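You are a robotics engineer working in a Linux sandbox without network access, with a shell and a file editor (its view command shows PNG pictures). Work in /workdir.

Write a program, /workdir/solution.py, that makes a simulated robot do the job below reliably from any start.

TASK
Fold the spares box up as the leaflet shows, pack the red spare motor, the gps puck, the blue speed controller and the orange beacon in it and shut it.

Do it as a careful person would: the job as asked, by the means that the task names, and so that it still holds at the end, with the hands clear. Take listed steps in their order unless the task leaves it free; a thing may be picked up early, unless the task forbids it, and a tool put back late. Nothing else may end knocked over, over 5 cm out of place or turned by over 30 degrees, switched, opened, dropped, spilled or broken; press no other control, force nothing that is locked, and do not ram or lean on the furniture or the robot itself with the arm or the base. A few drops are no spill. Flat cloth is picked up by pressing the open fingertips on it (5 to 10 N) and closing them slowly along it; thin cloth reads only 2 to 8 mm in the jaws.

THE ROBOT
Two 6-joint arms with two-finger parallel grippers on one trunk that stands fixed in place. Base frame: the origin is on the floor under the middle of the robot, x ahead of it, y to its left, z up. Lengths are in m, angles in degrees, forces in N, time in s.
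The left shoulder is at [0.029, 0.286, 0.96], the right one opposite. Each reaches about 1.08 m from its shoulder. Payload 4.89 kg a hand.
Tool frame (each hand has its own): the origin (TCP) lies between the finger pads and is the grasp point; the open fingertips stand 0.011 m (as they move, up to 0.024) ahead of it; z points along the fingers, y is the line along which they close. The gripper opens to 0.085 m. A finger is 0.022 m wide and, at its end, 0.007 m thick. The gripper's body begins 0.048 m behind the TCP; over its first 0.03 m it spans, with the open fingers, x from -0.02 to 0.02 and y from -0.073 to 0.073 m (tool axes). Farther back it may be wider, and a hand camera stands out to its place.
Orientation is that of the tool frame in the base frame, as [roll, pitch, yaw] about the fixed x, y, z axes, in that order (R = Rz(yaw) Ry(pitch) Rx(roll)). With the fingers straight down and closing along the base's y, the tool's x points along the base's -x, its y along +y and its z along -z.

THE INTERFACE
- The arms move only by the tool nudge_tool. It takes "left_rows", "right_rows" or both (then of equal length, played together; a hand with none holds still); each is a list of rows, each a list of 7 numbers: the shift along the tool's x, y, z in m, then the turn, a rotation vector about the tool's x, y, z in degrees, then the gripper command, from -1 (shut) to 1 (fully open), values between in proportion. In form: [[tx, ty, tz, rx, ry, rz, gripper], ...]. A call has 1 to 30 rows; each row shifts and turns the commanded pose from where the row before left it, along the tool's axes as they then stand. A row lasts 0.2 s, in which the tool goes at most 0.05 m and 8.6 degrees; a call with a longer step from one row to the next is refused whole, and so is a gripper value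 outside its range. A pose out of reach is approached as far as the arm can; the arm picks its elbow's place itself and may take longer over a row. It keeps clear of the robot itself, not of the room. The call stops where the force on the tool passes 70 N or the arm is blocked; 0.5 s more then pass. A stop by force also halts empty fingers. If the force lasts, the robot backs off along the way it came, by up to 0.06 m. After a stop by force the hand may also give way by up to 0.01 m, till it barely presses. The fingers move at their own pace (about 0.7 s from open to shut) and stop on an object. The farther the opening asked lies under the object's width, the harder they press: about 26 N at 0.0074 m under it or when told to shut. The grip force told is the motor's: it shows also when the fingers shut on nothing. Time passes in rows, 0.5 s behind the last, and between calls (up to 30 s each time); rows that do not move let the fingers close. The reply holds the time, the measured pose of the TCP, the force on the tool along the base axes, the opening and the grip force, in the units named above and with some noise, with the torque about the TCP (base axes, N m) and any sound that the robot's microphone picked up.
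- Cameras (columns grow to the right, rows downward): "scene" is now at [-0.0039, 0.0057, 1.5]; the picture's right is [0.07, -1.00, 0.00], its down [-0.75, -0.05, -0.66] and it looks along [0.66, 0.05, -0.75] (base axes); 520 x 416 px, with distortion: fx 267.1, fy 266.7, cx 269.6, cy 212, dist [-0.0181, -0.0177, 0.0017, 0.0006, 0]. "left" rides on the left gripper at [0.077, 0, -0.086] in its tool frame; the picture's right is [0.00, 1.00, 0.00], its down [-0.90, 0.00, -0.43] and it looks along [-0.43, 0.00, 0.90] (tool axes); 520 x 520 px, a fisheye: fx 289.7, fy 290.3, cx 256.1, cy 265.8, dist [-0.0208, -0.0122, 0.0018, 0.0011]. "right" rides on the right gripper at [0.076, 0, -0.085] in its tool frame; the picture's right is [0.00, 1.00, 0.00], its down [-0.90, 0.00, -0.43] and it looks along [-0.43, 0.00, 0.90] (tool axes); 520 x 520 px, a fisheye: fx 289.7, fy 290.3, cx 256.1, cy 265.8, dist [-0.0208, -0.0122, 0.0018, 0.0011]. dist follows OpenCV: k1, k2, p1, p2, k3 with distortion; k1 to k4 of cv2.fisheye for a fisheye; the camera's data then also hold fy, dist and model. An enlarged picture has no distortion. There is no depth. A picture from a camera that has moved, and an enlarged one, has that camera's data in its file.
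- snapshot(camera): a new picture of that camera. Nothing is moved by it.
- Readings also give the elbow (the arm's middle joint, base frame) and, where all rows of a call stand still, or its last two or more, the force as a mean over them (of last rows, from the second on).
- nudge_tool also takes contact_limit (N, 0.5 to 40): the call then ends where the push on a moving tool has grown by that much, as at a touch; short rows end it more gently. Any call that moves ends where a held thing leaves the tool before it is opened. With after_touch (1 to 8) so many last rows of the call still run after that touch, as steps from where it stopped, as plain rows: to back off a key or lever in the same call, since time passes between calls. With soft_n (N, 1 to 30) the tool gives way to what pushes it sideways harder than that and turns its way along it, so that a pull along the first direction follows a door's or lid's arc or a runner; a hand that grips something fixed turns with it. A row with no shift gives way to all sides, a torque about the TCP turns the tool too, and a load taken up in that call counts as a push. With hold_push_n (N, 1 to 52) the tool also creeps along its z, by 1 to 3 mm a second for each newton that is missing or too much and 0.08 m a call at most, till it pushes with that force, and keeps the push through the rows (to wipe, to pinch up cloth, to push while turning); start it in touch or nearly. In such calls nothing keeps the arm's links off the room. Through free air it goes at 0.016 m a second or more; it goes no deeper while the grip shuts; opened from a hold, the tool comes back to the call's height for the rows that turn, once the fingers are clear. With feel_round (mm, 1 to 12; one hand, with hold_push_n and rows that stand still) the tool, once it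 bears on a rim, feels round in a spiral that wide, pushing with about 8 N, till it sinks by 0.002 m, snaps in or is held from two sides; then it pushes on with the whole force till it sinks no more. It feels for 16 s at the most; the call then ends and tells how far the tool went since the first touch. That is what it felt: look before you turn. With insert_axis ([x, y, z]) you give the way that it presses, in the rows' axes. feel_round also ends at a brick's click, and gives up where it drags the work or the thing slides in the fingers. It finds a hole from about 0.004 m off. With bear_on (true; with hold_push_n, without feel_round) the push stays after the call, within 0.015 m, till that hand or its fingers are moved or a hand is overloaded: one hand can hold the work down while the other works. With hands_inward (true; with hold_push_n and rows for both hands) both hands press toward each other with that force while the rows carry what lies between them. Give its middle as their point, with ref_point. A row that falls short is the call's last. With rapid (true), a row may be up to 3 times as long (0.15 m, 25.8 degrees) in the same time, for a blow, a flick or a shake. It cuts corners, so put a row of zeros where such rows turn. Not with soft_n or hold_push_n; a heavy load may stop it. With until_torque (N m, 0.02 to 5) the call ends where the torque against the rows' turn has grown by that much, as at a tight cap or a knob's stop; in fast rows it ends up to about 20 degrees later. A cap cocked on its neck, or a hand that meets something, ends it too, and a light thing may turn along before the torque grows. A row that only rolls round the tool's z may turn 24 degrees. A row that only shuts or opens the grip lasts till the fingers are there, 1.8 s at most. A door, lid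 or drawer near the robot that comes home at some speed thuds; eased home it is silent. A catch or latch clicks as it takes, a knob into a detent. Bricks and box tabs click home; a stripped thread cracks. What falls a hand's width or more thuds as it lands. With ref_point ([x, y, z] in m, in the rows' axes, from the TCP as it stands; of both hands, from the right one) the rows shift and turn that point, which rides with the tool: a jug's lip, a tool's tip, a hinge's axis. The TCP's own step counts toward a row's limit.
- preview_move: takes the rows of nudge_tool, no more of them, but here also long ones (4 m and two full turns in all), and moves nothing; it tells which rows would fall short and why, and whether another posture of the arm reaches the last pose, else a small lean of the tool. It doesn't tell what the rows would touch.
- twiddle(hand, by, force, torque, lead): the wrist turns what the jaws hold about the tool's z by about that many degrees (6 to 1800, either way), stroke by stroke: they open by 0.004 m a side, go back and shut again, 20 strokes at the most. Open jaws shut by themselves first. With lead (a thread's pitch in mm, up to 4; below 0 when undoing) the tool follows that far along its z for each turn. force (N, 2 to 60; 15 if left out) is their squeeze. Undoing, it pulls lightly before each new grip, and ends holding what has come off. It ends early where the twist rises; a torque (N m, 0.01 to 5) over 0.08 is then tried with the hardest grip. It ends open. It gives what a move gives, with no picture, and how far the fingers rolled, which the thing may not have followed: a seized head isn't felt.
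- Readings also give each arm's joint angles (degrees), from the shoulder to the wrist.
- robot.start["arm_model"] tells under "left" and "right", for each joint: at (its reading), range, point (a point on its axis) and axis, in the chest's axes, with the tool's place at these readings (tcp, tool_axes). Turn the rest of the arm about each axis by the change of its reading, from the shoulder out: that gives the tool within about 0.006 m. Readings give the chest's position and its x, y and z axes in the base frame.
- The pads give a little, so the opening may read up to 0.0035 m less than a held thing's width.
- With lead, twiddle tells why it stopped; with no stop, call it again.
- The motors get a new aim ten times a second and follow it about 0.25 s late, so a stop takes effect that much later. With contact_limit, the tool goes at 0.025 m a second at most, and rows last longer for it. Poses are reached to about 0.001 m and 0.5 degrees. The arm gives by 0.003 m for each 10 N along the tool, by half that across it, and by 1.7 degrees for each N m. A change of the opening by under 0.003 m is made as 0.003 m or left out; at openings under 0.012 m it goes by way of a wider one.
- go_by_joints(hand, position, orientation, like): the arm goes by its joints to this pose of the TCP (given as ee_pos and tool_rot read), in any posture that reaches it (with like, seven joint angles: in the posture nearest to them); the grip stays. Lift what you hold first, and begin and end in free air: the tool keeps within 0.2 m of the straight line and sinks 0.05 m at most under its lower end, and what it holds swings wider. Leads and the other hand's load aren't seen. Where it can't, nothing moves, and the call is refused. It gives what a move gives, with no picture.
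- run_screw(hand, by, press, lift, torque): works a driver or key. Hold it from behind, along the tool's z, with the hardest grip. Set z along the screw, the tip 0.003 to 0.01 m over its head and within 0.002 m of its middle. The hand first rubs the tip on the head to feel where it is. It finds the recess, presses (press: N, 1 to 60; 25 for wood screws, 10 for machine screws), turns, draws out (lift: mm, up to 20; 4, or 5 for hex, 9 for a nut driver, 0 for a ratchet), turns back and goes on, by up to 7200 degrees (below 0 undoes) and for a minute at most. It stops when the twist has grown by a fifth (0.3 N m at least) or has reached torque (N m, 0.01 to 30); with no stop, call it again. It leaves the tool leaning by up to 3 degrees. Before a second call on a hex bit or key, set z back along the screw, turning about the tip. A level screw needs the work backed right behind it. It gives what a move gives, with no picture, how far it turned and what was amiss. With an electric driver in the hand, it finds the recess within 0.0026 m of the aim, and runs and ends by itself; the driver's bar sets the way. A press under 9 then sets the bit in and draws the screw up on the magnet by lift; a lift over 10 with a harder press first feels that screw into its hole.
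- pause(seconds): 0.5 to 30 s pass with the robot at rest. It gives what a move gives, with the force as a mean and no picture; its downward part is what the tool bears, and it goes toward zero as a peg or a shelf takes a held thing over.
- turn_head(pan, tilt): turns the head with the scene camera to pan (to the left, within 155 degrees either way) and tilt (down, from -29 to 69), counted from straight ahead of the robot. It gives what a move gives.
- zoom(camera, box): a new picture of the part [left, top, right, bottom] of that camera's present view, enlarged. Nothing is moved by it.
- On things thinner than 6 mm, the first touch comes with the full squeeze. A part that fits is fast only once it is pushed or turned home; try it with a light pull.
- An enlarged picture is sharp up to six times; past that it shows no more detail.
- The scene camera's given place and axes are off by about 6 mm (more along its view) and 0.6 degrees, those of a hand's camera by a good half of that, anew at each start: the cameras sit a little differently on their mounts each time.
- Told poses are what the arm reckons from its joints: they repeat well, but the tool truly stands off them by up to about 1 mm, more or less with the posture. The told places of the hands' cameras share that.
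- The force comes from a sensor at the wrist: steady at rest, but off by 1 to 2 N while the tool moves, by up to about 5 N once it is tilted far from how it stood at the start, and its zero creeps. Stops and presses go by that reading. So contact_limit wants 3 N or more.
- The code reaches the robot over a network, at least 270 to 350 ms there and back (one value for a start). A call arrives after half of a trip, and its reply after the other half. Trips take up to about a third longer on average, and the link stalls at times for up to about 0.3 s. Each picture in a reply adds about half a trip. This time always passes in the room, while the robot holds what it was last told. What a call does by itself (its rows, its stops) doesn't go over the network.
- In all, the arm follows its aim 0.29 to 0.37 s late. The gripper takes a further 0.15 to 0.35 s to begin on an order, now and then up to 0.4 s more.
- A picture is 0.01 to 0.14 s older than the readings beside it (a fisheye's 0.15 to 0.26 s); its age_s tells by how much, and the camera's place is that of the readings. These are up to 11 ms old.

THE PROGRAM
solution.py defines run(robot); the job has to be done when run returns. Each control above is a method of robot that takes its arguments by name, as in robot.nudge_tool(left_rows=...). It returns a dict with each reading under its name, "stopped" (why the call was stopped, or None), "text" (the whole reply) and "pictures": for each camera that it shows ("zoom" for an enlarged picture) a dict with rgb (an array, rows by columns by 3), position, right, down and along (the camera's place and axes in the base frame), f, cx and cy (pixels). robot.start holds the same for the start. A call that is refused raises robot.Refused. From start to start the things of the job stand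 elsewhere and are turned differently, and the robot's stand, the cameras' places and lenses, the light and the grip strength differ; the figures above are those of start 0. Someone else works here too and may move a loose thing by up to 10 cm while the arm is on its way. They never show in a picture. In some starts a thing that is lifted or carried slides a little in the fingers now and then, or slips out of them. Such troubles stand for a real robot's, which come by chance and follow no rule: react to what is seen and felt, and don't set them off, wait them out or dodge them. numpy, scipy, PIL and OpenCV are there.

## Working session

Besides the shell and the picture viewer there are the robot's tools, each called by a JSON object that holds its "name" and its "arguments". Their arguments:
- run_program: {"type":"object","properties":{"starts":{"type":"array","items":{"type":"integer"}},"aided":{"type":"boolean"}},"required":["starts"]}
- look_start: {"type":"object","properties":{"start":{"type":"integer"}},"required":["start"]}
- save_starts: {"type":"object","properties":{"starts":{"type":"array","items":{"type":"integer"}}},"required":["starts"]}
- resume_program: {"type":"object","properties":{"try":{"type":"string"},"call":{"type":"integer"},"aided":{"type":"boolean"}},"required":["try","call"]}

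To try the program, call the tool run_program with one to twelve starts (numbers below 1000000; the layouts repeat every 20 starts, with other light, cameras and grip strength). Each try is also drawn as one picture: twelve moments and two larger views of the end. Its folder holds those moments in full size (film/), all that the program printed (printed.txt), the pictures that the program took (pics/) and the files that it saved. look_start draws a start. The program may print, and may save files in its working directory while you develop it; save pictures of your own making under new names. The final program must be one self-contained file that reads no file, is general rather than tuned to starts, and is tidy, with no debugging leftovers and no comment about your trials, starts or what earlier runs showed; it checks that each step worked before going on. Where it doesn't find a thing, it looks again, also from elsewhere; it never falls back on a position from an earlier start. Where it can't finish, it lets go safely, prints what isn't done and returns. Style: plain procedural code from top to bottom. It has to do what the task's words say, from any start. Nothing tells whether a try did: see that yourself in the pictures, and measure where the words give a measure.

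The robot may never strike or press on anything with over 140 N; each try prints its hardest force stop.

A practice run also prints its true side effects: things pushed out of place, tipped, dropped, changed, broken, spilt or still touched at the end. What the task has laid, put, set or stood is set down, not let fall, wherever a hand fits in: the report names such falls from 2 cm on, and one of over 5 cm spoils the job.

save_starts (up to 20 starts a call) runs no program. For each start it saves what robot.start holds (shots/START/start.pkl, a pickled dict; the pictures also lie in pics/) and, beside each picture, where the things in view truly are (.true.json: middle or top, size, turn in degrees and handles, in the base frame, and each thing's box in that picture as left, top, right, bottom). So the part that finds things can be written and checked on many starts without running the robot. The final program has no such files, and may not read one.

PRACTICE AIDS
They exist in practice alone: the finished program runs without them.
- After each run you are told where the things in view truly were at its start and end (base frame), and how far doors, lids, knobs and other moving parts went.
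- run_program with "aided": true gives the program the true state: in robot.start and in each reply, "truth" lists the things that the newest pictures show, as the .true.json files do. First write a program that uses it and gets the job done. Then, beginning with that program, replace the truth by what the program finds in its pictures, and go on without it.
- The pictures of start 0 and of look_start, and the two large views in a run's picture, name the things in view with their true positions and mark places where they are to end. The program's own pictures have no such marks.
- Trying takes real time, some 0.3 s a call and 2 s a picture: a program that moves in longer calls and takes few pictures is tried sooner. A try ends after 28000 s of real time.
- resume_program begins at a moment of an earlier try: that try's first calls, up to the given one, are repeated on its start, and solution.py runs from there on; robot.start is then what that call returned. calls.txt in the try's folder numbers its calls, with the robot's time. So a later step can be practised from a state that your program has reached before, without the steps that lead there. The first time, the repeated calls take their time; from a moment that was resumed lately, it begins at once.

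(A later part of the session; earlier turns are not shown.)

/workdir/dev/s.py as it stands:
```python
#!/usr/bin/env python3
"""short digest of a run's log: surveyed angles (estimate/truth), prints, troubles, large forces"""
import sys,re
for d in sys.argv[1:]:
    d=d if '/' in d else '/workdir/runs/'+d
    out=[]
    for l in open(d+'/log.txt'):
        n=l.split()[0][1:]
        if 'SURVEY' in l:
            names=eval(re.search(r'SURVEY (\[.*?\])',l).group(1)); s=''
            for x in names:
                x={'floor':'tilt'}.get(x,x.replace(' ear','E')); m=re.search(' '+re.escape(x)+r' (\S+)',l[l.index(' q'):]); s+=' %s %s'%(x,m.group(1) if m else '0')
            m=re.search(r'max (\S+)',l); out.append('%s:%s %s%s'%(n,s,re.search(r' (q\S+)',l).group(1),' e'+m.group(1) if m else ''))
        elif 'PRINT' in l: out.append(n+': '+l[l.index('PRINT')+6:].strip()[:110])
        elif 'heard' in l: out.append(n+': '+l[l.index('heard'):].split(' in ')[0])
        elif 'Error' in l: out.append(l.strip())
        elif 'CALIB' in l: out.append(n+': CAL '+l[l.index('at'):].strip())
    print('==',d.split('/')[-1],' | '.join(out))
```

```bash
cd /workdir && cat src/e_spares.py src/g_main.py
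```

```text
# ---------------------------------------------------------------- moving the spares

# A zone is (thing, X from, X to, Y from, Y to, height): a block that is fixed in the thing's frame.
FLAT_BOX = [(BOX, -140, 140, -133, 262, 3), (BOX, -88, 88, -182, 308, 3)]
FINGER_ROOM = [(BOX, -168, 168, -13, 13, 3), (BOX, -157, 157, 198, 224, 3), (BOX, -13, 13, -210, 338, 3)]
OPEN_BOX = [(BOX, -94, -89, -79, 79, 52), (BOX, 89, 94, -79, 79, 52), (BOX, -94, 94, -79, -67, 52),
            (BOX, -94, 94, 70, 130, 52), (BOX, -90, 90, 100, 170, 120), (BOX, -90, 90, 140, 230, 175)]


def zone_of(spare):
    length, width = spare['size']
    return spare, -length / 2, length / 2, -width / 2, width / 2, TALLEST_SPARE


def zones_but(spare):
    return [zone_of(other) for other in SPARES if other is not spare]


def radius(spare):
    length, width = spare['size']
    return length / 2 if length == width else np.hypot(length, width) / 2


def local(thing, points):
    return (np.asarray(points, float)[..., :2] - origin(thing)[:2]) @ axes(thing)[:2, :2]


def gap(points, zones, frame=None):
    """The level distance from each point to the nearest zone."""
    gaps = [np.full(np.shape(points)[:-1], 999.0)]
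    for thing, x0, x1, y0, y1, _ in zones:
        p = local(frame or thing, points)
        gaps.append(np.linalg.norm(p - np.clip(p, (x0, y0), (x1, y1)), axis=-1))
    return np.min(gaps, 0)


def room_for_gripper(place, camera, width, tips, zones):
    """How far the upright gripper, with its fingertips that high, stays from the zones."""
    parts = [(82, 0, 30, 107), (-43, 0, 25, 108), (0, 0, 45, 100)]
    for side in (-1, 1):
        parts += [(0, side * (width / 2 + 3), 11, 0), (0, side * (width / 2 + 17), 14, 42), (0, side * 60, 18, 80)]
    return np.min([gap(place + x * unit(camera) + y * unit(camera + 90), [z for z in zones if z[5] > tips + up]) - size
                   for x, y, size, up in parts], 0)


def hand_for(*places):
    """The hand that stays farthest from its reach's end and from the other, parked hand; and how far."""
    slack = {hand: min(min(LOW_REACH - np.linalg.norm(place[:2] - SHOULDERS[hand]),
                           np.linalg.norm(place[:2] - PARKING[other]) - 220) for place in places)
             for hand, other in (HANDS, HANDS[::-1])}
    return max(slack.items(), key=lambda item: item[1])


def best_grasp(spare, hand, zones):
    """The camera's azimuth and the spare's width for the grasp that has most room."""
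    length, width = spare['size']
    if length == width:
        grasps = [(camera, width) for camera in range(0, 360, 15)]
    else:
        grasps = [(spare['yaw'] + a, length if a % 180 else width) for a in (0, 90, 180, 270)]

    def merit(grasp):
        camera, across = grasp
        room = room_for_gripper(origin(spare)[:2], camera, across + 18, 4, zones)
        off = abs(wrap(camera - (165 if hand == 'left' else -165)))
        return min(room, 12) - 0.03 * off - 20 * (off > 140) - 5 * (across > width)
    return max(grasps, key=merit)


def find_spares(spares):
    """Finds the spares on the table with the head camera; where that fails or has misled, with the hands'."""
    region = TABLE['middle'] + (30, 0), TABLE['half'] + (40, 15)
    stand_aside()
    from_head, from_hands = [table_picture()], []
    for spare in spares:
        found = find_spare(spare, from_head, *region)
        if spare.pop('missed', False) or not found:
            from_hands = from_hands or look_closer()
            if not find_spare(spare, from_hands, *region) and not found:
                raise Trouble(f'the {spare["name"]} is not to be seen')


def look_closer():
    """Pictures of the far and the near half of the table from both hands."""
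    pictures = []
    for x in TABLE['near'] + np.array([360, 160]):
        travel({hand: overhead(hand, on_table(x, TABLE['middle'][1] + 200 * side, 240, 180, SHUT), 260)
                for hand, side in zip(HANDS, (1, -1))}, 260, still=2)
        pictures += [hand_picture(hand) for hand in HANDS]
    return pictures


def draw_clear(spare, hand, camera, zones):
    """Draws a spare, with the fingertips on its top, away from what leaves no room to grip it."""
    start = origin(spare)[:2]
    way = max(map(unit, range(0, 360, 15)), key=lambda d: gap(start + 10 * d, zones) + gap(start + 30 * d, zones))
    move({hand: shifted(hand, (0, 0, 0), SHUT)}, still=4)
    move({hand: on_table(*(start + 4 * way), TALLEST_SPARE + 10, camera, SHUT)}, step=25)
    touch_down(hand, 20)
    place, R, _ = AIM[hand]
    move({hand: (place + [*(25 * way), 0], R, SHUT)}, step=5, hold_push_n=3)
    move({hand: shifted(hand, (0, 0, 60))}, step=20)


def pick_up(spare, hand, zones, height):
    """Grips a spare where it lies, coming in at that height; returns the camera's azimuth and the width."""
    camera, width = best_grasp(spare, hand, zones)
    look = 75
    while room_for_gripper(origin(spare)[:2], camera, width + 20, look - 10, zones) < 0:
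        look += 20
    travel({**parking(), hand: on_table(spare['x'], spare['y'], look, camera, width + 20)}, height, still=2)
    take_stock()
    if not find_spare(spare, [hand_picture(hand)], origin(spare), (25, 25)):
        spare['missed'] = True
        raise Trouble(f'the {spare["name"]} is not where it was seen')
    camera, width = best_grasp(spare, hand, zones)
    move({hand: swing(hand, AIM[hand], on_table(spare['x'], spare['y'], look, camera, width + 20))}, angle=8.5)
    lying = spare['z'] - BOX['z']
    if room_for_gripper(origin(spare)[:2], camera, width + 20, lying + 3, zones) < 2:
        draw_clear(spare, hand, camera, zones)
        raise Trouble(f'the {spare["name"]} had to be drawn clear')
    move({hand: on_table(spare['x'], spare['y'], lying + TALLEST_SPARE + 12, camera, width + 20)}, step=25)
    place, R, _ = on_table(spare['x'], spare['y'], lying + 3, camera, width)
    if move({hand: (place, R, width + 20)}, step=5, contact_limit=8) and tip_height(hand) > lying + 11:
        raise Trouble(f'the fingers did not get down beside the {spare["name"]}')
    move({hand: shifted(hand, (0, 0, 0), SHUT)}, still=5)
    if not 12 < opening(hand) < width + 6:
        move({hand: shifted(hand, (0, 0, 0), width + 20)}, still=4)
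        raise Trouble(f'the grip missed the {spare["name"]}')
    return camera, opening(hand)


def carry(spare, hand, width, cameras, corners, zones):
    """Takes a gripped spare by way of the corners to just over the last one, never higher than need be."""
    route = np.array([origin(spare)[:2], *corners])
    covered = np.append(0, np.cumsum(np.linalg.norm(np.diff(route, axis=0), axis=1)))
    first, last = (lean_and_roll(hand, upright(camera))[3] for camera in cameras)
    stops = []
    for t in np.linspace(0, 1, int(max(covered[-1] / 20, abs(last - first) / 8)) + 2):
        place = np.array([np.interp(t * covered[-1], covered, values) for values in route.T])
        camera, height = first + (last - first) * t, 0
        while min(room_for_gripper(place, camera, width, height, zones),
                  gap(place, [z for z in zones if z[5] > height]) - radius(spare)) < 5:
            height += 6
        stops.append((*place, height + 20, camera))
    way = [on_table(x, y, max(stop[2] for stop in stops[max(0, k - 1):k + 2]), camera, width)
           for k, (x, y, _, camera) in enumerate(stops)] + [on_table(*route[-1], 21, last, width)]
    spare['astray'] = True
    move({hand: [(place, R, SHUT) for place, R, _ in way]}, step=30, angle=8.5)
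    if opening(hand) < 10:
        raise Trouble(f'the {spare["name"]} has slipped from the fingers')
    spare['astray'] = False


def is_holding(hand):
    """Whether shut fingers stay apart; those that have just lost their hold need a moment to close."""
    if AIM[hand][2] > SHUT or opening(hand) <= 10:
        return False
    call('pause', seconds=1)
    return opening(hand) > 10


def set_down():
    """If a hand holds something, lowers that till it stands, and lets go."""
    for hand in filter(is_holding, HANDS):
        width = opening(hand)
        try:
            move({hand: shifted(hand, (0, 0, -tip_height(hand) - 3))}, step=3, contact_limit=4)
        except Trouble as trouble:
            print(f'While setting down: {trouble}.')
        move({hand: shifted(hand, (0, 0, 0), min(width + 12, OPEN))}, still=4)
        move({hand: shifted(hand, (0, 0, 60))}, step=20)


def lie_on_the_way(goal, points):
    """The distance from points to what the flat box covers on its way to the goal, and needs there."""
    gaps = [gap(points, FINGER_ROOM, goal)]
    for t in np.linspace(0, 1, 8):
        gaps.append(gap(points, FLAT_BOX, part_way(goal, t)))
    return np.min(gaps, 0)


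def part_way(goal, t):
    return dict(BOX, x=BOX['x'] + (goal['x'] - BOX['x']) * t, y=BOX['y'] + (goal['y'] - BOX['y']) * t,
                yaw=BOX['yaw'] + wrap(goal['yaw'] - BOX['yaw']) * t)


def in_the_way(goal):
    return [spare for spare in SPARES if lie_on_the_way(goal, origin(spare)) < radius(spare) + 10]


def work_place():
    """Where to fold: square to the table, just inside its near edge, with the fewest spares in the way."""
    flip = BOX['flip']
    middles = np.arange(max(TABLE['right'] + 280, -70), min(TABLE['left'] - 280, 70) + 1, 5)
    goals = [dict(BOX, x=max(TABLE['near'] + 158, 505), y=y + 65 * flip, yaw=180.0 if flip > 0 else 0.0)
             for y in (middles if len(middles) else [TABLE['middle'][1]])]
    return min(goals, key=lambda g: 300 * len(in_the_way(g)) + abs(g['y'] - 65 * flip) + 0.2 * abs(g['y'] - BOX['y']))


def put_aside(spare, goal):
    """Moves a spare to the nearest free spot of the table that the box will not need."""
    spots = plan_grid((TABLE['near'] + 175, TABLE['middle'][1]), (135, TABLE['half'][1] - 32), 8, 0)
    spots = spots.reshape(-1, 3)[:, :2]
    room = np.minimum(lie_on_the_way(goal, spots) - 20, gap(spots, zones_but(spare)) - 35) - radius(spare)
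    room = np.minimum(room, [5 * hand_for(origin(spare), spot)[1] for spot in spots])
    spot = spots[np.argmax(np.minimum(room, 0) - 0.02 * np.linalg.norm(spots - origin(spare)[:2], axis=1))]
    hand = hand_for(origin(spare), spot)[0]
    zones = zones_but(spare) + [(BOX, -140, 140, -133, 308, box_height())]
    camera, width = pick_up(spare, hand, zones, box_height() + 150)
    carry(spare, hand, width, (camera, camera), [spot], zones)


def clear_the_way(goal):
    """Puts aside the spares that lie where the box or the fingers have to go."""
    for _ in range(10):
        if not in_the_way(goal):
            return
        try:
            put_aside(in_the_way(goal)[0], goal)
        except Trouble as trouble:
            print(f'While making room: {trouble}.')
        set_down()
        find_spares(SPARES)
    raise Trouble('there is no room to fold')


def is_near(goal, slack=1):
    off = np.abs([*local(goal, origin(BOX)), wrap(BOX['yaw'] - goal['yaw'])])
    return bool(np.all(off < slack * np.array([5, 10, 2])))


def slide_box(goal):
    """Slides the box with a fingertip near each end, till it lies at the goal."""
    spots = {ROLE['front']: ((0, -110 if BOX['front'] < 5 else -20), -90), ROLE['rear']: ((0, 245), 90)}
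    for _ in range(8):
        locate([box_picture()])
        if is_near(goal):
            return
        approach({hand: at((*spot, 10), upright(camera)) for hand, (spot, camera) in spots.items()}, 90)
        move({hand: shifted(hand, (0, 0, -9.5)) for hand in spots}, step=4, still=1)
        # The fingers slip on the card, most of all in turning it, so they go farther than it has to.
        pivot = axes(BOX) @ [0, 65, 0]
        shift = 1.4 * (origin(goal) + axes(goal) @ [0, 65, 0] - origin(BOX) - pivot)
        spin = 1.9 * wrap(goal['yaw'] - BOX['yaw'])
        share = min(1, 130 / (np.linalg.norm(shift) + 3 * abs(spin)))
        middle = origin(BOX) + pivot
        move({hand: [(middle + t * shift + turn([0, 0, t * spin]) @ (AIM[hand][0] - middle),
                      turn([0, 0, t * spin / 2]) @ AIM[hand][1], SHUT) for t in np.linspace(0, share, 5)[1:]]
              for hand in spots}, step=10, hold_push_n=6)
        move({hand: shifted(hand, (0, 0, 70)) for hand in spots}, step=25, still=2)
        take_stock()
        BOX.update(part_way(goal, 0.9 * share))
        search(BOX, box_picture(), origin(BOX), (80, 80), BOX['yaw'] + np.arange(-24, 25, 3), 4)
    locate([box_picture()])
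    if not is_near(goal, 2):
        raise Trouble('the box does not slide into place')


def make_room():
    """Clears the table round the box, and slides the box to its work place unless it lies near enough."""
    stand_aside()
    picture = table_picture()
    locate([picture])
    if 'near' not in TABLE:
        find_table(picture)
    find_spares(SPARES)
    goal = work_place()
    started = BOX['side+'] > 8
    if started and (BOX['floor'] > 8 or is_near(dict(goal, y=BOX['y']), 3) and abs(BOX['y'] - goal['y']) < 60):
        goal = dict(BOX)
    clear_the_way(goal)
    slide_box(goal)


# ---------------------------------------------------------------- packing

SLOTS = {'red spare motor': (38, 35), 'gps puck': (-28, 30),
         'blue speed controller': (38, -24), 'orange beacon': (-28, -28)}


def is_packed(spare):
    """Whether the spare lies on the box's floor, clear of where the lid's wings and flap come down."""
    x, y = local(BOX, surface(spare, 'corners')[0][:, 0]).T
    return np.abs(x).max() < 78 and y.min() > -59 and y.max() < 70


def free_slot(spare, camera, width):
    """The spare's own place in the box, or else the nearest one that has room for it and the fingers."""
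    depth = max(spare['size']) if width < np.mean(spare['size']) else min(spare['size'])
    grid = plan_grid((0, 3), (58 - width / 2, 58 - depth / 2), 2, 0).reshape(-1, 3)
    spots = (origin(BOX) + grid @ axes(BOX).T)[:, :2]
    room = np.minimum(room_for_gripper(spots, camera, width + 12, 3, zones_but(spare)),
                      gap(spots, zones_but(spare)) - radius(spare))
    return spots[np.argmax(20 * np.minimum(room, 2) - np.linalg.norm(grid[:, :2] - SLOTS[spare['name']], axis=1))]


def round_the_lid(spare):
    """The corners of a way to the tray that leads past the lid, where it can on the side away from the table's edge."""
    x, y = local(BOX, origin(spare))
    side, lane = 1 if x > 0 and y < 265 else -1, 130
    corners = [(side * lane, max(y - max(side * x - lane, 0), 45), 0), (side * lane, 45, 0)] if y > 90 else []
    return [(origin(BOX) + axes(BOX) @ corner)[:2] for corner in corners]


def pack(spare):
    hand, zones = hand_for(origin(spare))[0], OPEN_BOX + zones_but(spare)
    camera, width = pick_up(spare, hand, zones, 230)
    over_box = BOX['yaw'] + 90
    over_box += 180 * (abs(wrap(over_box - (90 if hand == 'left' else -90))) > 90)
    carry(spare, hand, width, (camera, over_box), round_the_lid(spare) + [free_slot(spare, over_box, width)], zones)


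def look_into_box():
    """Finds every spare, in the box or on the table."""
    stand_back(215)
    pictures = [box_picture(), hand_picture(ROLE['front'])]
    locate(pictures)
    outside = []
    for spare in SPARES:
        spare['z'] = BOX['z'] + BOX['height']
        if not find_spare(spare, pictures[1:], origin(BOX), (90, 75)):
            spare['z'] = BOX['z']
            outside.append(spare)
    if outside:
        find_spares(outside)


# ---------------------------------------------------------------- the job

def insist(what, limits, action, *arguments):
    """Does a step, again if need be, till the named panels are seen to stand between their limits."""
    for attempt in range(4):
        try:
            if attempt and BOX['back'] < 8:
                make_room()
            action(*arguments)
        except Trouble as trouble:
            print(f'While trying to {what}: {trouble}.')
        try:
            survey(list(limits))
            if all(low <= BOX[name] <= high for name, (low, high) in limits.items()):
                return
        except Trouble as trouble:
            print(f'While checking: {trouble}.')
        print(f'It did not work to {what}.')
    raise Trouble(f'could not {what}')


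def get_ready():
    for _ in range(4):
        try:
            find_box()
            feel_table()
            calibrate()
            make_room()
            calibrate()
            return
        except Trouble as trouble:
            print(f'While laying the box ready: {trouble}.')
    raise Trouble('could not lay the box ready')


def fold_tray():
    for sx, a in SIDES.items():
        limits = {'side' + a: (76, 100), 'front ear' + a: (-30, 30), 'back ear' + a: (-30, 30)}
        insist('fold a side up', limits, fold_side, sx)
    for sy, ear in EARS.items():
        limits = {'side+': (60, 100), 'side-': (60, 100), ear + '+': (70, 120), ear + '-': (70, 120)}
        insist(f'turn the {ear}s in', limits, fold_ears, sy)
    insist('fold the front wall', {'front': (40, 100), 'top': (25, 100)}, fold_front)
    for _ in range(3):
        insist('tuck the inner wall in', {'front': (80, 100)}, tuck_inner_wall)
        insist('press the tabs home', {'front': (80, 100)}, press_tabs)
        if tabs_are_home():
            return
    print('The front wall stands, but its tabs were not heard to click home.')


def fold_lid():
    tilted = {'floor': (25, 60)}
    insist('crease the back wall', tilted, fold_back)
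    for sx in (-1, 1):
        insist('fold a wing up', {**tilted, 'wing' + SIDES[sx]: (91, 130)}, fold_wing, sx)
    insist("fold the lid's flap", {**tilted, 'flap': (42, 72)}, fold_lid_flap)
    insist('set the tray down', {'floor': (-4, 4), 'back': (25, 60)}, lower_tray)


def pack_spares():
    for _ in range(16):
        try:
            look_into_box()
            waiting = [spare for spare in SPARES if spare.pop('astray', False) or not is_packed(spare)]
            if not waiting:
                return
            pack(waiting[0])
        except Trouble as trouble:
            print(f'While packing: {trouble}.')
        set_down()
    raise Trouble('could not pack all spares')


def shut_box():
    insist('shut the lid', {'back': (82, 98), 'lid': (88, 100)}, shut_lid)


def run(robot):
    LINK.update(robot=robot, reply=robot.start)
    AIM.update({hand: (*measured(hand), min(opening(hand), OPEN)) for hand in HANDS})
    stages = [('lay the box ready', get_ready), ('fold the tray', fold_tray), ('fold the lid', fold_lid),
              ('pack the spares', pack_spares), ('shut the box', shut_box)]
    try:
        while stages:
            stages[0][1]()
            stages.pop(0)
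    except Trouble as trouble:
        print(f'Stopped: {trouble}. Not done: {", ".join(name for name, _ in stages)}.')
    try:
        set_down()
        stand_aside()
    except Trouble as trouble:
        print(f'While drawing back: {trouble}.')
```

```bash
cd /workdir && cat src/f_fold.py; cat dev/b.sh dev/wrap.py dev/x_drop.py dev/t22.py
```

```text
# ---------------------------------------------------------------- folding

SIDES = {1: '+', -1: '-'}
EARS = {-1: 'front ear', 1: 'back ear'}


def slant(angle):
    return np.array([0, *unit(angle)])


def hover(x, y, R, width):
    """The pose from which a holding hand comes down on the card at that point."""
    return at((x, y, 12), R, low_edge(R), width)


def meet_edge(hand, pose_at, length, direction, newtons):
    """Sets a fingertip on the table and against an edge; returns its height and its distance from the crease."""
    rest(hand)
    zero = force(hand)
    table = touch_down(hand, 13)
    move({hand: pose_at(0, length - 1, table)}, step=3, still=3)
    return table, length - 1 - push_until(hand, direction, newtons, zero)


def fold_flap(name, hand, azimuth, length, middle, camera, peak, holder, hold_pose, height):
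    """Lifts a panel by friction on its edge, bends it to the peak angle and holds it there to set."""
    outward = np.array([*unit(azimuth), 0])
    leading = (-11 * np.sign(np.cos(np.radians(azimuth - camera))), 0, 0)

    def pose_at(angle, r, z=1.5, off=0.0):
        c, s = unit(angle)
        return at(np.array([*middle, z + r * s - off * c]) + outward * (r * c + off * s), upright(camera), leading)

    approach({holder: hold_pose, hand: pose_at(0, length + 6, 8)}, height)
    hold_down(holder, 42)
    if BOX[name] < 8:
        table, r = meet_edge(hand, pose_at, length, -outward, 13)
    else:
        table, r = 3, length - 4
    lift = [pose_at(a, r, table) for a in (4, 9, 15, 22, 30, 38, 46)]
    over = [pose_at(a, length - 8, off=1.5) for a in np.linspace(70, peak, 10)]
    move({hand: lift + [pose_at(54, r - 1.5), pose_at(62, r - 2.5, off=1)] + over})
    call('pause', seconds=7)
    move({hand: [pose_at(a, length - 6, off=1.5) for a in np.linspace(peak, 45, 7)] + [pose_at(40, length + 15)]})
    BOX[name] = 0.56 * peak


def fold_side(sx):
    hand, holder = (ROLE['front'], ROLE['rear'])[::sx]
    azimuth, peak = 90 - 90 * sx, 152 if BOX['side' + SIDES[sx]] < 60 else 160
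    hold = hover(-40 * sx, 0, leaning(azimuth + 180, 30, 0), OPEN)
    fold_flap('side' + SIDES[sx], hand, azimuth, 48, (91.5 * sx, 0), 0, peak, holder, hold, 110)


def fold_ears(sy):
    """Sweeps the ears at one end of the standing sides inward, while the other hand holds the box."""
    hand, holder = (ROLE['rear'], ROLE['front'])[::sy]
    ears, peak = {sx: EARS[sy] + a for sx, a in SIDES.items()}, 155
    sides = [sx for sx in ears if BOX[ears[sx]] < 70] or list(ears)

    def pose_at(sx, angle):
        """The finger pushes low and then rises, or the side would tip in and the ear dig into the floor."""
        c, s = unit(angle)
        off = 1.5 + max(11 * abs(c) + 6.5 * abs(s), 7.5 * abs(c) + 13 * abs(s))
        height, tilt = np.interp(angle, (35, 120), (9, 24)), np.interp(angle, (70, 120), (9, 0))
        point = sx * (91.5 - 38 * s + off * c), sy * (73.2 + 38 * c + off * s), height
        return at(point, leaning(90 - 90 * sx, tilt, 0))

    hold = hover(0, -115 * sy, leaning(-90 * sy, 15, -90 * sy), OPEN)
    approach({holder: hold, hand: raised(pose_at(sides[0], -40), 110)}, 110)
    hold_down(holder, 35)
    for sx in sides:
        travel({hand: pose_at(sx, -40)}, 100)
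        move({hand: [pose_at(sx, a) for a in np.linspace(-25, peak, 19)]}, step=12)
        call('pause', seconds=4)
        move({hand: [pose_at(sx, a) for a in np.linspace(peak, 120, 3)] + [raised(pose_at(sx, 70), 52)]}, step=20)
        BOX[ears[sx]] = 88.0


def fold_front():
    """Raises the front wall and rolls the inner wall over the ears; let go, both spring halfway back."""
    hand, holder = ROLE['front'], ROLE['rear']

    def pose_at(angle, r, z, tilt=0):
        return at(np.array([0, -76.6, z]) + r * slant(180 - angle), leaning(-90, tilt, -90), (-11, 0, 0))

    approach({holder: hover(0, 28, leaning(90, 25, 90), OPEN), hand: pose_at(0, 110, 8)}, 110)
    hold_down(holder, 40)
    table, r = meet_edge(hand, pose_at, 102, np.array([0, 1, 0]), 12) if BOX['front'] < 8 else (3, 92)
    arc = [(a, r, 0) for a in (2, 4, 7, 10, 14, 18, 23, 28)]
    arc += [(34, r, -4), (40, r, -8), (45, r - 1, -12), (50, r - 3, -15), (56, r - 7, -15), (62, r - 11, -10),
            (67, 87, -9), (72, 87, -8), (78, 87, -6), (84, 87, -5), (90, 87, -2), (96, 87, 0), (101, 86, 0),
            (107, 85, 0)]
    move({hand: [pose_at(a, r, table, tilt) for a, r, tilt in arc]})
    for y, z in ((-40, 73), (-31, 60), (-27, 50), (-25, 40), (-24, 30), (-26, 24)):
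        move({hand: at((0, y, z), upright(-90), (-11, 0, 0))}, step=6, still=1)
    call('pause', seconds=2)
    move({hand: at((0, -26, 90), upright(-90), (-11, 0, 0))}, step=8)
    BOX.update(front=52.0, top=56.0, inner=19.0, **{'side' + a: 87.0 for a in '+-'})


def tuck_inner_wall():
    """Takes the half-folded wall between the fingers, stands it up and squeezes the inner wall down."""
    hand, holder, start = ROLE['front'], ROLE['rear'], min(BOX['front'], 85)

    def pose_at(angle, r, tilt, width=36, off=0):
        """The outer finger backs the wall while the other one bears on the inner wall."""
        point = np.array([0, -76.6, 1.5]) + r * slant(180 - angle) + (1.5 + off) * slant(270 - angle)
        return at(point, leaning(-90, tilt, 0), (0, width / 2, 0), width)

    approach({holder: hover(0, 115, leaning(90, 15, 90), OPEN), hand: pose_at(start, 100, 95 - start, off=6)}, 150)
    hold_down(holder, 30)
    move({hand: [pose_at(start, r, 95 - start, off=6) for r in (75, 42)]}, step=8, still=1)
    move({hand: [pose_at(a, 42, tilt) for a, tilt in np.linspace((start, 95 - start), (89, 20), 8)]}, still=1)
    for r, tilt in ((36, 12), (28, 4), (20, 0), (12, 0), (4.5, 0)):
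        move({hand: pose_at(89.5, r, tilt)}, step=3, angle=3, still=1)
    try:
        for width in (31, 26, 21, 16):
            move({hand: pose_at(89.5, 4.5, 0, width)}, still=2)
        move({hand: at((0, -73.2, 6.5), upright(0))}, still=5)
    finally:
        move({hand: shifted(hand, (0, 0, 0), 44)}, still=4)
    move({hand: shifted(hand, (0, 0, 75))}, step=15)
    BOX.update(front=90.0, top=88.0, inner=91.0)
    BOX.update({name + a: 90.0 for name in ('side', 'front ear') for a in '+-'})


def tabs_are_home():
    return LINK['heard'].count('click') >= 2


def press_tabs():
    """Presses on the double wall, in its middle and then over each tab, till both tabs have clicked."""
    hand = ROLE['front']
    for x in (0, 50, -50):
        approach({hand: at((x, -73, 62), upright(-90))}, 110)
        touch_down(hand, 16)
        move({hand: shifted(hand, (0, 0, -9))}, step=2, still=2)
        if tabs_are_home():
            return


def fold_back():
    """Holds the back wall on the table and swings the tray up about its crease."""
    hand, holder = ROLE['front'], ROLE['rear']

    def pose_at(angle, r):
        c, s = unit(angle)
        return at((0, 76.6 - r * c + 6.5 * s, 1.5 + r * s + 6.5 * c), leaning(-90, 10 - angle / 9, -90), (-11, 0, 0))

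    approach({holder: hover(0, 108, leaning(90, 40, 90), SHUT), hand: pose_at(0, 165)}, 110)
    hold_down(holder, 30)
    rest(hand)
    zero = force(hand)
    move({hand: pose_at(0, 154)}, step=3, still=3)
    r = 154 - push_until(hand, np.array([0, 1, 0]), 11, zero)
    move({hand: [pose_at(a, r) for a in (2, 5, 9, 14, 20, 26, 32, 38, 44, 50, 56, 62, 68, 74, 79, 84, 88)]})
    call('pause', seconds=5)
    move({hand: [pose_at(a, r) for a in (82, 75, 68, 60, 54)]}, still=2)
    move({hand: [pose_at(54, r + 10), pose_at(54, r + 40)]}, still=2)
    BOX['floor'] = 39.0


def fold_wing(sx):
    hand, holder = (ROLE['front'], ROLE['rear'])[::sx]
    x, tilt = (-33, 35) if sx > 0 else (65, 30)
    azimuth = 90 - 90 * sx
    hold = hover(x, 205, leaning(azimuth + 180, tilt, 0), 55)
    fold_flap('wing' + SIDES[sx], hand, azimuth, 40, (87 * sx, 211), 0, 172, holder, hold, 190)


def fold_lid_flap():
    """The flap is bent only a little past square, since its spring is what keeps the lid shut."""
    hold = hover(0, 140, leaning(-90, 10, -90), 55)
    fold_flap('flap', ROLE['rear'], 90, 39.3, (0, 268.7), 90, 100, ROLE['front'], hold, 190)


def lower_tray():
    """Lifts the lid by its flap, which lets the tilted tray down onto the table."""
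    hand, bend = ROLE['rear'], BOX['flap'] + 2

    def pose_at(angle, out, width):
        point = np.array([0, 76.6, 1.5]) + 192.1 * slant(angle) + out * slant(angle + bend)
        return at(point, leaning(90, 90 - angle - bend, 0), width=width)

    approach({hand: pose_at(0, 50, 28), ROLE['front']: at((0, -200, 200), upright(-90))}, 190)
    move({hand: pose_at(0, 17, 28)}, step=20)
    try:
        move({hand: pose_at(0, 17, SHUT)}, still=5)
        move({hand: [pose_at(a, 17, SHUT) for a in (4, 8, 12, 16, 20, 25, 30, 35, 40, 44, 48)]})
    finally:
        move({hand: shifted(hand, (0, 0, 0), 28)}, still=4)
    move({hand: pose_at(48, 70, 28)}, step=20)
    BOX.update(back=BOX['floor'] + 2, floor=0.0)


def shut_lid():
    """One hand raises the lid while the other steadies the box; that one then tucks the flap in."""
    front, rear = ROLE['front'], ROLE['rear']
    width, hinge = 46, np.array([0, 80.5, 50.3])

    def behind_lid(back, lid, r, tilt):
        off = 1.5 + 11 * abs(np.sin(np.radians(tilt + back + lid)))
        point = np.array([0, 76.6, 1.5]) + 49 * slant(back) + r * slant(back + lid) + off * slant(back + lid - 90)
        return at(point, leaning(90, tilt, 90))

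    def astride(gape, bend, gap_over_lid=0):
        """One finger on the flap and the other over the lid."""
        c, s = unit(bend)
        tilt = np.degrees(np.arcsin((23 * s - 1.5 * c + 1.5 + gap_over_lid) / width)) - gape
        point = hinge + 143 * slant(180 - gape) + 23 * slant(180 - gape + bend) + 1.5 * slant(90 - gape + bend)
        return at(point, leaning(-90, tilt, 0), (0, width / 2, 0), width)

    def on_lid(gape, tilt, from_edge=24):
        point = hinge + (143 - from_edge) * slant(180 - gape) + 1.5 * slant(90 - gape)
        return at(point, leaning(-90, tilt, 0), (0, -width / 2, 0), width)

    def behind_wall(y, z):
        return at((0, y, z), leaning(90, 10, 90), (-11, 0, 0))

    approach({front: at((0, -77.5, 62), leaning(-90, 40, -90), (-4, 0, 0)),
              rear: at((0, 290, 70), leaning(90, 45, 90))}, 270)
    touch_down(front, 18)
    move({front: shifted(front, (0, 0, -2.5))}, step=3, still=1)
    # The hand leans well back from the lid, whose edge would otherwise catch in the fingers' links.
    rise = [(25, 0, 118, 45), (35, 0, 118, 45), (45, 0, 118, 45), (55, 0, 117, 45), (65, 0, 110, 42), (75, 0, 99, 35),
            (85, 0, 87, 28), (88, 3, 83, 25), (89, 9, 80, 22), (90, 16, 77, 20), (90, 24, 75, 22), (90, 32, 73, 24),
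            (90, 40, 72, 26), (90, 46, 72, 30), (90, 52, 72, 34), (90, 57, 72, 38), (90, 62, 72, 40), (90, 66, 72, 40)]
    move({rear: [behind_lid(*stage) for stage in rise]}, step=25, still=1)
    move({front: [shifted(front, by) for by in ((0, -12, 8), (0, -50, 25), (0, -60, 80))]})
    move({front: swing(front, AIM[front], on_lid(42, 0, 5))}, step=49, angle=8.5)
    move({front: [on_lid(29, -3, 20), astride(25, 42), astride(22, 42)]}, step=8, still=2)
    backing = [behind_wall(y, z) for y, z in ((96, 90), (94, 40), (87, 40), (81.5, 40))]
    move({rear: [shifted(rear, (0, 12, 16))] + backing}, step=20, still=2)
    bends = ((50, 0), (58, 0), (66, 1), (74, 2), (82, 3), (90, 3), (98, 3))
    move({front: [astride(22, bend, over) for bend, over in bends]}, angle=5)
    for bend in (106, 113, 120):
        move({front: astride(22, bend, 3)}, step=8, angle=5, still=2)
        zero = force(front)
        move({front: [astride(gape, bend, over) for gape, over in ((20, 3), (18, 3), (16, 3), (14, 2), (12, 0))]},
             still=2)
        if (force(front) - zero)[2] < 6:
            break
    move({front: [on_lid(12, 19, 38), on_lid(12, 20, 30), on_lid(11, 18)]}, angle=5, still=2)
    move({front: [on_lid(8, 12), on_lid(5, 8), on_lid(2, 5), on_lid(0, 5), on_lid(-0.7, 5)]}, angle=5)
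    call('pause', seconds=8)
    blocked = (measured(front)[0] - AIM[front][0])[2] > 6
    move({front: [shifted(front, (0, 0, z)) for z in (3, 6, 10, 20, 40)]})
    move({rear: [shifted(rear, (0, y, 0)) for y in (3, 6, 10, 20, 40)]})
    BOX.update(back=88.0, lid=92.0, flap=88.0)
    if blocked:
        raise Trouble('the lid did not go all the way down')


cd /workdir; cat src/[a-g]_*.py > final.py; cat final.py dev/wrap.py $1 > solution.py; python3 -m py_compile solution.py; python3 -m pyflakes final.py 2>/dev/null; date; wc -l final.py


# ======== development only ========
import sys as _sys, pickle as _pickle, traceback as _tb, os as _os, copy as _copy
_LOG=open('log.txt','a'); _N=[0]; _TRUTH={}
def _log(s): _LOG.write('[%d %.0f] %s\n'%(_N[0],LINK['reply']['t'],s)); _LOG.flush()
_print=print
def print(*a): _print('[%d]'%_N[0],str(a[0])[:150]); _log('PRINT '+str(a[0]))
def _who(k=2):
    f=_sys._getframe(k); out=[]
    while f and len(out)<2:
        if not f.f_code.co_name.startswith(('_','<')): out.append('%s:%d'%(f.f_code.co_name,f.f_lineno))
        f=f.f_back
    return '<'.join(out)
_call=call
def _save():
    try: _pickle.dump(dict(BOX={k:v for k,v in BOX.items() if k!='panels'},SPARES=[{k:v for k,v in s.items() if k!='panels'} for s in SPARES],TABLE=TABLE,MOUNTS=MOUNTS,ROLE=ROLE,AIM=AIM,truth=_TRUTH.get('now'),who=_who(3)),open('st_%03d.pkl'%_N[0],'wb'))
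    except Exception as e: _log('save %r'%e)
def call(control,**a):
    _N[0]+=1
    r=_call(control,**a)
    if control in ('zoom','snapshot'):
        T=r.get('truth') or []
        if isinstance(T,dict): T=T.get('things',[])
        if _TRUTH.get('n')!=_N[0]-1: _TRUTH['now']={}
        _TRUTH['n']=_N[0]; _TRUTH['now'].update({t['name'].replace('spares box ',''):t for t in T}); _save()
    for l in r['text'].splitlines():
        if l.startswith('heard'): _log(l+' in '+_who())
    return r
_f=lambda v:','.join('%.1f'%x for x in v)
_move=move
def move(ways,*a,**k):
    res='?'
    try:
        res=_move(ways,*a,**k); return res
    except Trouble as e:
        res='TROUBLE '+str(e)[:200]+' '+' '.join(l for l in LINK['reply']['text'].splitlines() if 'out of reach' in l)[:250]; raise
    finally:
        if 'x' in BOX:
            s=_who()
            for h in HANDS:
                p,R=measured(h); tip=(p+R[:,2]*finger_length(AIM[h][2])-origin(BOX))@axes(BOX)
                if h in ways: s+=' |%s %s e %s F %s w%.0f'%(h[0],_f(tip),_f((p-AIM[h][0])@axes(BOX)),_f(force(h)),opening(h))
                elif np.linalg.norm(force(h))>4: s+=' |%s F %s'%(h[0],_f(force(h)))
            _log(s+(' '+str(res) if res else ''))
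def _names():
    near,far=('right','left') if BOX['flip']>0 else ('left','right')
    M={'front':'front wall','top':'wall top','inner':'inner wall','back':'back wall','lid':'lid','flap':'lid flap'}
    for a,w in (('+',near),('-',far)): M.update({'side'+a:w+' side','wing'+a:w+' lid wing','front ear'+a:w+' front ear','back ear'+a:w+' back ear'})
    return M
def _compare(tag):
    T=_TRUTH.get('now') or {}; s='%s at %.0f,%.0f,%.1f z%.1f'%(tag,BOX['x'],BOX['y'],wrap(BOX['yaw']),BOX['z']); M=_names(); P=frames(BOX); D=[]; Q=[]
    tilt=T.get('spares box',{}).get('tilt',0)
    for n,t in M.items():
        tr=T.get(t,{}).get('now')
        if tr is not None and n=='back': tr-=tilt
        if BOX[n] or (tr and abs(tr)>2): s+=' %s %.0f/%s'%(n.replace(' ear','E'),BOX[n],'?' if tr is None else '%.0f'%tr)
        if t in T and n in ('front','back','side+','side-','lid','flap'):
            part=BOX['panels'][n]; R,p=P[part['parent']]; q=R@part['crease']+p; D.append((q-1000*np.array(T[t]['pivot']))@axes(BOX)); Q.append((q-origin(BOX))@axes(BOX))
    if BOX['floor'] or tilt: s+=' tilt %.0f/%d'%(BOX['floor'],tilt)
    if D: s+=' ERR %s max %.1f'%(_f(np.mean(D,0)[:2]),np.abs(np.array(D)[:,:2]).max())
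    _log(s)
def _after(name,fn):
    g=globals()[name]
    def _w(*a,**k):
        r=g(*a,**k); fn(r,*a,**k); return r
    globals()[name]=_w
_after('survey',lambda r,names,*a:_compare('SURVEY %s q%.2f'%(names,r)))
_after('calibrate',lambda r:(_compare('CALIB'),_log(' '.join('%s %s'%(n,_f(m)) for n,m in MOUNTS.items()))))
_after('locate',lambda r,p:_compare('locate') if len(p)==1 else None)
_after('find_table',lambda r,p:_log('TABLE %s'%TABLE))
_after('work_place',lambda r:_log('GOAL %.0f %.0f %s'%(r['x'],r['y'],[s['colour'] for s in in_the_way(r)])))
def _sp(r,s,p,*a):
    t=(_TRUTH.get('now') or {}).get(s['name'])
    _log('SPARE %s %s %s'%(s['colour'],p[0]['camera']+str(len(p)),r)+(' at %.0f,%.0f'%(s['x'],s['y']) if r else '')+(' err %s'%_f([s['x']-1000*t['centre'][0],s['y']-1000*t['centre'][1],wrap(s['yaw']-t['yaw'],180)*(s['size'][0]!=s['size'][1])]) if t and r else '')+(' true %s tilt %s'%(t['centre'],t.get('tilt')) if t else ''))
_after('find_spare',_sp)
_run=run
def run(robot):
    try: _run(robot)
    except Exception: _log(_tb.format_exc()); _print(_tb.format_exc()[-200:])
    _print('end t',LINK['reply']['t'])
_RNG=np.random.default_rng(); _DROPPED=set(); _DROP={}
_pack=pack
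def pack(spare):
    _DROP['spare']=spare if spare['name'] not in _DROPPED else None
    try: _pack(spare)
    finally: _DROP['spare']=None
_move2=move
def move(ways,*a,**k):
    s=_DROP.get('spare')
    if s is not None and _sys._getframe(1).f_code.co_name=='carry':
        _DROPPED.add(s['name']); _DROP['spare']=None
        (h,way),=ways.items()
        P=np.array([local(BOX,p[0]) for p in way]); Z=np.array([p[0][2]-BOX['z']-finger_length(opening(h)) for p in way])
        w=(Z>40)*(1+2*((np.abs(P[:,0])<115)&(np.abs(P[:,1])<100))); i=int(_RNG.choice(len(way),p=w/w.sum())) if w.sum() else 1
        _move2({h:way[:i+1]},*a,**k); wd=opening(h)
        _log('DROP %s at %s z %.0f'%(s['colour'],_f(P[i]),Z[i]))
        _move2({h:shifted(h,(0,0,0),wd+8)},still=4); _move2({h:shifted(h,(0,0,0),SHUT)},still=2)
        raise Trouble('test drop of '+s['colour'])
    return _move2(ways,*a,**k)
"""score of the beacon search, present and absent, for the orange tone variants"""
__name__='x'
exec(open('/workdir/dev/t6.py').read())
import multiprocessing as mp
def variant(P,k):
    red,yellow,light=np.moveaxis(against_table(P),-1,0); w=red+yellow
    if k==0: v=np.minimum((w-0.45)/0.35,(yellow-0.2)/0.2)
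    if k==1: v=np.minimum((w+0.5*np.clip(light+0.6,-0.3,0.45)-0.45)/0.25,(yellow-0.08)/0.12)
    if k==2: v=np.maximum(np.minimum((w-0.45)/0.35,(yellow-0.2)/0.2),np.minimum(np.minimum((red-0.17)/0.08,(light+0.45)/0.15),(yellow-0.08)/0.08))
    P['orange']=np.clip(v,0,1).astype(np.float32),(P['hue'][...,2]>2.3).astype(np.float32)
def job(run):
    out=[]
    for l in open('/workdir/runs/'+run+'/log.txt'):
        m=re.match(r'\[(\d+) \d+\] SPARE orange (left|right|scene)1 (\w+).*true \[(\S+), (\S+), (\S+)\]',l)
        if not m: continue
        n=int(m.group(1)); S=state(run,n)
        if not S['ok']: continue
        P=load(S['files'][n]); c=1000*np.array([float(m.group(k)) for k in (4,5,6)])
        if m.group(2)=='scene': reg=TABLE['middle']+(30,0),TABLE['half']+(40,15); kind='head'
        elif np.linalg.norm(eye(P)[0]-c)<230: reg=c[:2],(25,25); kind='close'
        else: reg=origin(BOX),(90,75); kind='box' if np.all(np.abs(c[:2]-origin(BOX)[:2])<(90,75)) else 'absent'
        r=[]
        for k in range(3):
            variant(P,k); g=dict(SPARES[3],x=reg[0][0],y=reg[0][1],yaw=0.,z=c[2]-9)
            s=search(g,P,*reg,range(0,180,20),2); e=np.hypot(g['x']-c[0],g['y']-c[1]); f=0
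            if kind=='head':
                v,ok=P['orange']; v=v.copy(); cv2.circle(v,tuple(np.int32(project(P,c))),25,0,-1); P['orange']=v,ok
                f=search(g,P,*reg,range(0,180,20),2)
            r.append((s,e,f))
        out.append((kind,run,n,r))
    return out
runs=[os.path.basename(d) for d in sorted(glob.glob('/workdir/runs/044*')+glob.glob('/workdir/runs/050*'))]
R=sum(mp.Pool(8).map(job,runs),[])
for kind in ('head','close','box','absent'):
    A=np.array([r[3] for r in R if r[0]==kind]); print(kind,len(A))
    for k in range(3): print('  v%d'%k,'score lo',np.sort(A[:,k,0])[:4],'med %.2f'%np.median(A[:,k,0]),'hi',np.sort(A[:,k,0])[-3:],'err hi',np.sort(A[:,k,1])[-3:],'false hi',np.sort(A[:,k,2])[-3:])
```

```bash
cd /workdir && cat dev/t6.py | head -40; cat dev/off.py; cat dev/ed.py; nproc; ls runs | tail -12
```

```text
exec(open('/workdir/dev/off.py').read())
exec(open('/workdir/src/d_look.py').read())
def names_():
    near,far=('right','left') if BOX['flip']>0 else ('left','right')
    M={'front':'front wall','top':'wall top','inner':'inner wall','back':'back wall','lid':'lid','flap':'lid flap'}
    for a,w in (('+',near),('-',far)): M.update({'side'+a:w+' side','wing'+a:w+' lid wing','front ear'+a:w+' front ear','back ear'+a:w+' back ear'})
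    return M
if __name__=='__main__':
  for run,n in (('040_start0',117),('040_start0',145),('040_start2',97),('040_start2',115),('040_start19',103),('040_start19',121),('039_start0',112),('039_start6',151),('038_start2',89)):
    S=state(run,n); P=[load(S['files'][k]) for k in (n-2,n-1,n)]; t=time.time()
    for a in '+-':
        if BOX['back ear'+a]==0: BOX['back ear'+a]=-12.
        if 40<BOX['front ear'+a]<60: BOX['front ear'+a]=88.
    locate(P)
    names=['side+','side-','front ear+','front ear-','back ear+','back ear-']
    for name in names: sweep(name,np.arange(-16,131,4),P)
    q=fit(BOX, P, {**PLACE, **{name: 4 for name in names}}, reaches=(5, 3, 2))[1]
    M=names_(); print(run,n,' '.join('%.0f/%s'%(BOX[k],S['truth'].get(M[k],{}).get('now')) for k in names),round(q,2),round(time.time()-t,1))
import json,glob,time,sys,os
from PIL import Image
for _f in ('a_head','b_vision'): exec(open('/workdir/src/%s.py'%_f).read())
np.set_printoptions(precision=2,suppress=True,linewidth=200)
def load(f):
    d=json.load(open(f.replace('.png','.json'))); d['rgb']=np.array(Image.open(f).convert('RGB'))
    cam='left' if 'left' in f.split('/')[-1] else 'right' if 'right' in f.split('/')[-1] else 'scene'
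    m=np.eye(3)
    if cam!='scene':
        r,dn,al=map(np.array,(d['right'],d['down'],d['along'])); m=np.column_stack([-0.9028*dn-0.43*al,r,-0.43*dn+0.9028*al])
    return prepare(d,cam,m)
def true_pose(T):
    T={t['name']:t for t in T}
    M={'spares box':(0,0),'spares box front wall':(0,-76.6),'spares box back wall':(0,76.6),'spares box left side':(-91.5,0),'spares box right side':(91.5,0),'spares box lid':(0,125.6),'spares box lid flap':(0,268.7),'spares box left lid wing':(-87,197.4),'spares box right lid wing':(87,197.4)}
    a=np.array([complex(*M[n]) for n in M if n in T]); b=1000*np.array([complex(*T[n].get('pivot',T[n]['centre'])[:2]) for n in M if n in T])
    q=((b-b.mean())*np.conj(a-a.mean())).sum(); q/=abs(q); c=b.mean()-q*a.mean()
    return np.array([c.real,c.imag,np.degrees(np.angle(q))])
def overlay(thing,pic,k=2,reach=3):
    im=cv2.resize(np.array(pic['rgb']),None,fx=k,fy=k,interpolation=cv2.INTER_CUBIC)
    for pts in surface(thing,'corners'):
        ring=pts[:,1]; ring=np.concatenate([np.linspace(a,b,8) for a,b in zip(ring,np.roll(ring,-1,0))])
        cv2.polylines(im,[np.int32(np.clip((project(pic,ring)+.5)*k-.5,-3000,3000)*16)],True,(0,255,255),1,cv2.LINE_AA,4)
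    i,f,n,seen,v=outline_matches(thing,pic,reach)
    for q in seen: cv2.circle(im,tuple(np.int32(((q+.5)*k-.5)*16)),20,(255,0,0),-1,cv2.LINE_AA,4)
    return im
def sheet(ims,cols,out='/workdir/pics/m.png'):
    h=max(i.shape[0] for i in ims); w=max(i.shape[1] for i in ims); rows=-(-len(ims)//cols)
    S=np.zeros((rows*h,cols*w,3),np.uint8)
    for k,i in enumerate(ims): S[k//cols*h:k//cols*h+i.shape[0],k%cols*w:k%cols*w+i.shape[1]]=i
    Image.fromarray(S).save(out)
import pickle,re
def state(run,n):
    """restore the state saved at picture call n of a run; returns truth and that survey's pictures"""
    d='/workdir/runs/'+run; S=pickle.load(open(d+'/st_%03d.pkl'%n,'rb'))
    BOX.update(S['BOX']); TABLE.update(S['TABLE']); TABLE.update(colour=S['TC']['scene']) if 'scene' in S.get('TC',{}) else 0
    for k in MOUNTS: MOUNTS[k][:]=S['MOUNTS'][k]
    for s,t in zip(SPARES,S['SPARES']): s.update(t)
    calls=[int(l.split()[0]) for l in open(d+'/calls.txt') if re.search(r' s (zoom|snapshot)',l)]
    files=[f for f in sorted(glob.glob(d+'/pics/*.png')) if '/000_' not in f]
    S['files']=dict(zip(calls,files)); S['ok']=len(calls)==len(files)
    return S
def sub(f,a,b):
    f='/workdir/src/'+f if '/' not in f else f
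    s=open(f).read(); assert s.count(a)==1,(f,s.count(a),a); open(f,'w').write(s.replace(a,b))
def func(f,name,new):
    """replace a whole top-level function"""
    import re
    f='/workdir/src/'+f; s=open(f).read(); i=s.index('def %s('%name) if s.startswith('def %s('%name) else s.index('\ndef %s('%name)+1
    m=re.search(r'\n\n\n|\n*\Z',s[i:]); j=i+m.start()
    open(f,'w').write(s[:i]+new.strip('\n')+s[j:] if new.strip() else s[:i]+s[j+3:])
2
049_start210
049_start212
049_start215
049_start219
050_start115
050_start200
050_start205
050_start206
050_start207
050_start213
050_start218
050_start219
```

```bash
cd /workdir && sed -i "s/^R=sum(mp.Pool(8).map(job,runs),\[\])/R=sum(map(job,runs),[])/" dev/t22.py && time python3 dev/t22.py
```

```text
head 167
  v0 score lo [0.21 0.21 0.52 0.65] med 0.77 hi [0.84 0.84 0.84] err hi [  7.28 259.31 319.1 ] false hi [0.27 0.27 0.28]
  v1 score lo [0.09 0.12 0.57 0.68] med 0.80 hi [0.87 0.87 0.87] err hi [  5.66 453.86 461.71] false hi [0.21 0.22 0.23]
  v2 score lo [0.21 0.21 0.58 0.67] med 0.79 hi [0.87 0.87 0.87] err hi [  5.66 259.31 319.1 ] false hi [0.26 0.27 0.28]
close 48
  v0 score lo [0.15 0.53 0.62 0.7 ] med 0.80 hi [0.86 0.86 0.91] err hi [4.47 4.47 4.47] false hi [0. 0. 0.]
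  v1 score lo [0.65 0.76 0.78 0.81] med 0.84 hi [0.87 0.88 0.9 ] err hi [4.47 4.47 4.47] false hi [0. 0. 0.]
  v2 score lo [0.62 0.66 0.78 0.8 ] med 0.82 hi [0.86 0.87 0.91] err hi [4.47 4.47 4.47] false hi [0. 0. 0.]
box 23
  v0 score lo [0.53 0.53 0.82 0.82] med 0.83 hi [0.84 0.85 0.9 ] err hi [3.26 3.32 3.43] false hi [0. 0. 0.]
  v1 score lo [0.5 0.5 0.8 0.8] med 0.82 hi [0.84 0.85 0.88] err hi [3.46 3.47 4.41] false hi [0. 0. 0.]
  v2 score lo [0.53 0.53 0.82 0.82] med 0.83 hi [0.84 0.85 0.9 ] err hi [3.26 3.32 3.43] false hi [0. 0. 0.]
absent 138
  v0 score lo [0. 0. 0. 0.] med 0.02 hi [0.08 0.08 0.82] err hi [486.12 487.99 488.48] false hi [0. 0. 0.]
  v1 score lo [0. 0. 0. 0.] med 0.02 hi [0.04 0.04 0.83] err hi [488.2  488.21 501.01] false hi [0. 0. 0.]
  v2 score lo [0. 0. 0. 0.] med 0.02 hi [0.08 0.08 0.84] err hi [486.12 487.99 488.48] false hi [0. 0. 0.]
real	0m19.849s
user	0m19.499s
sys	0m0.699s
```

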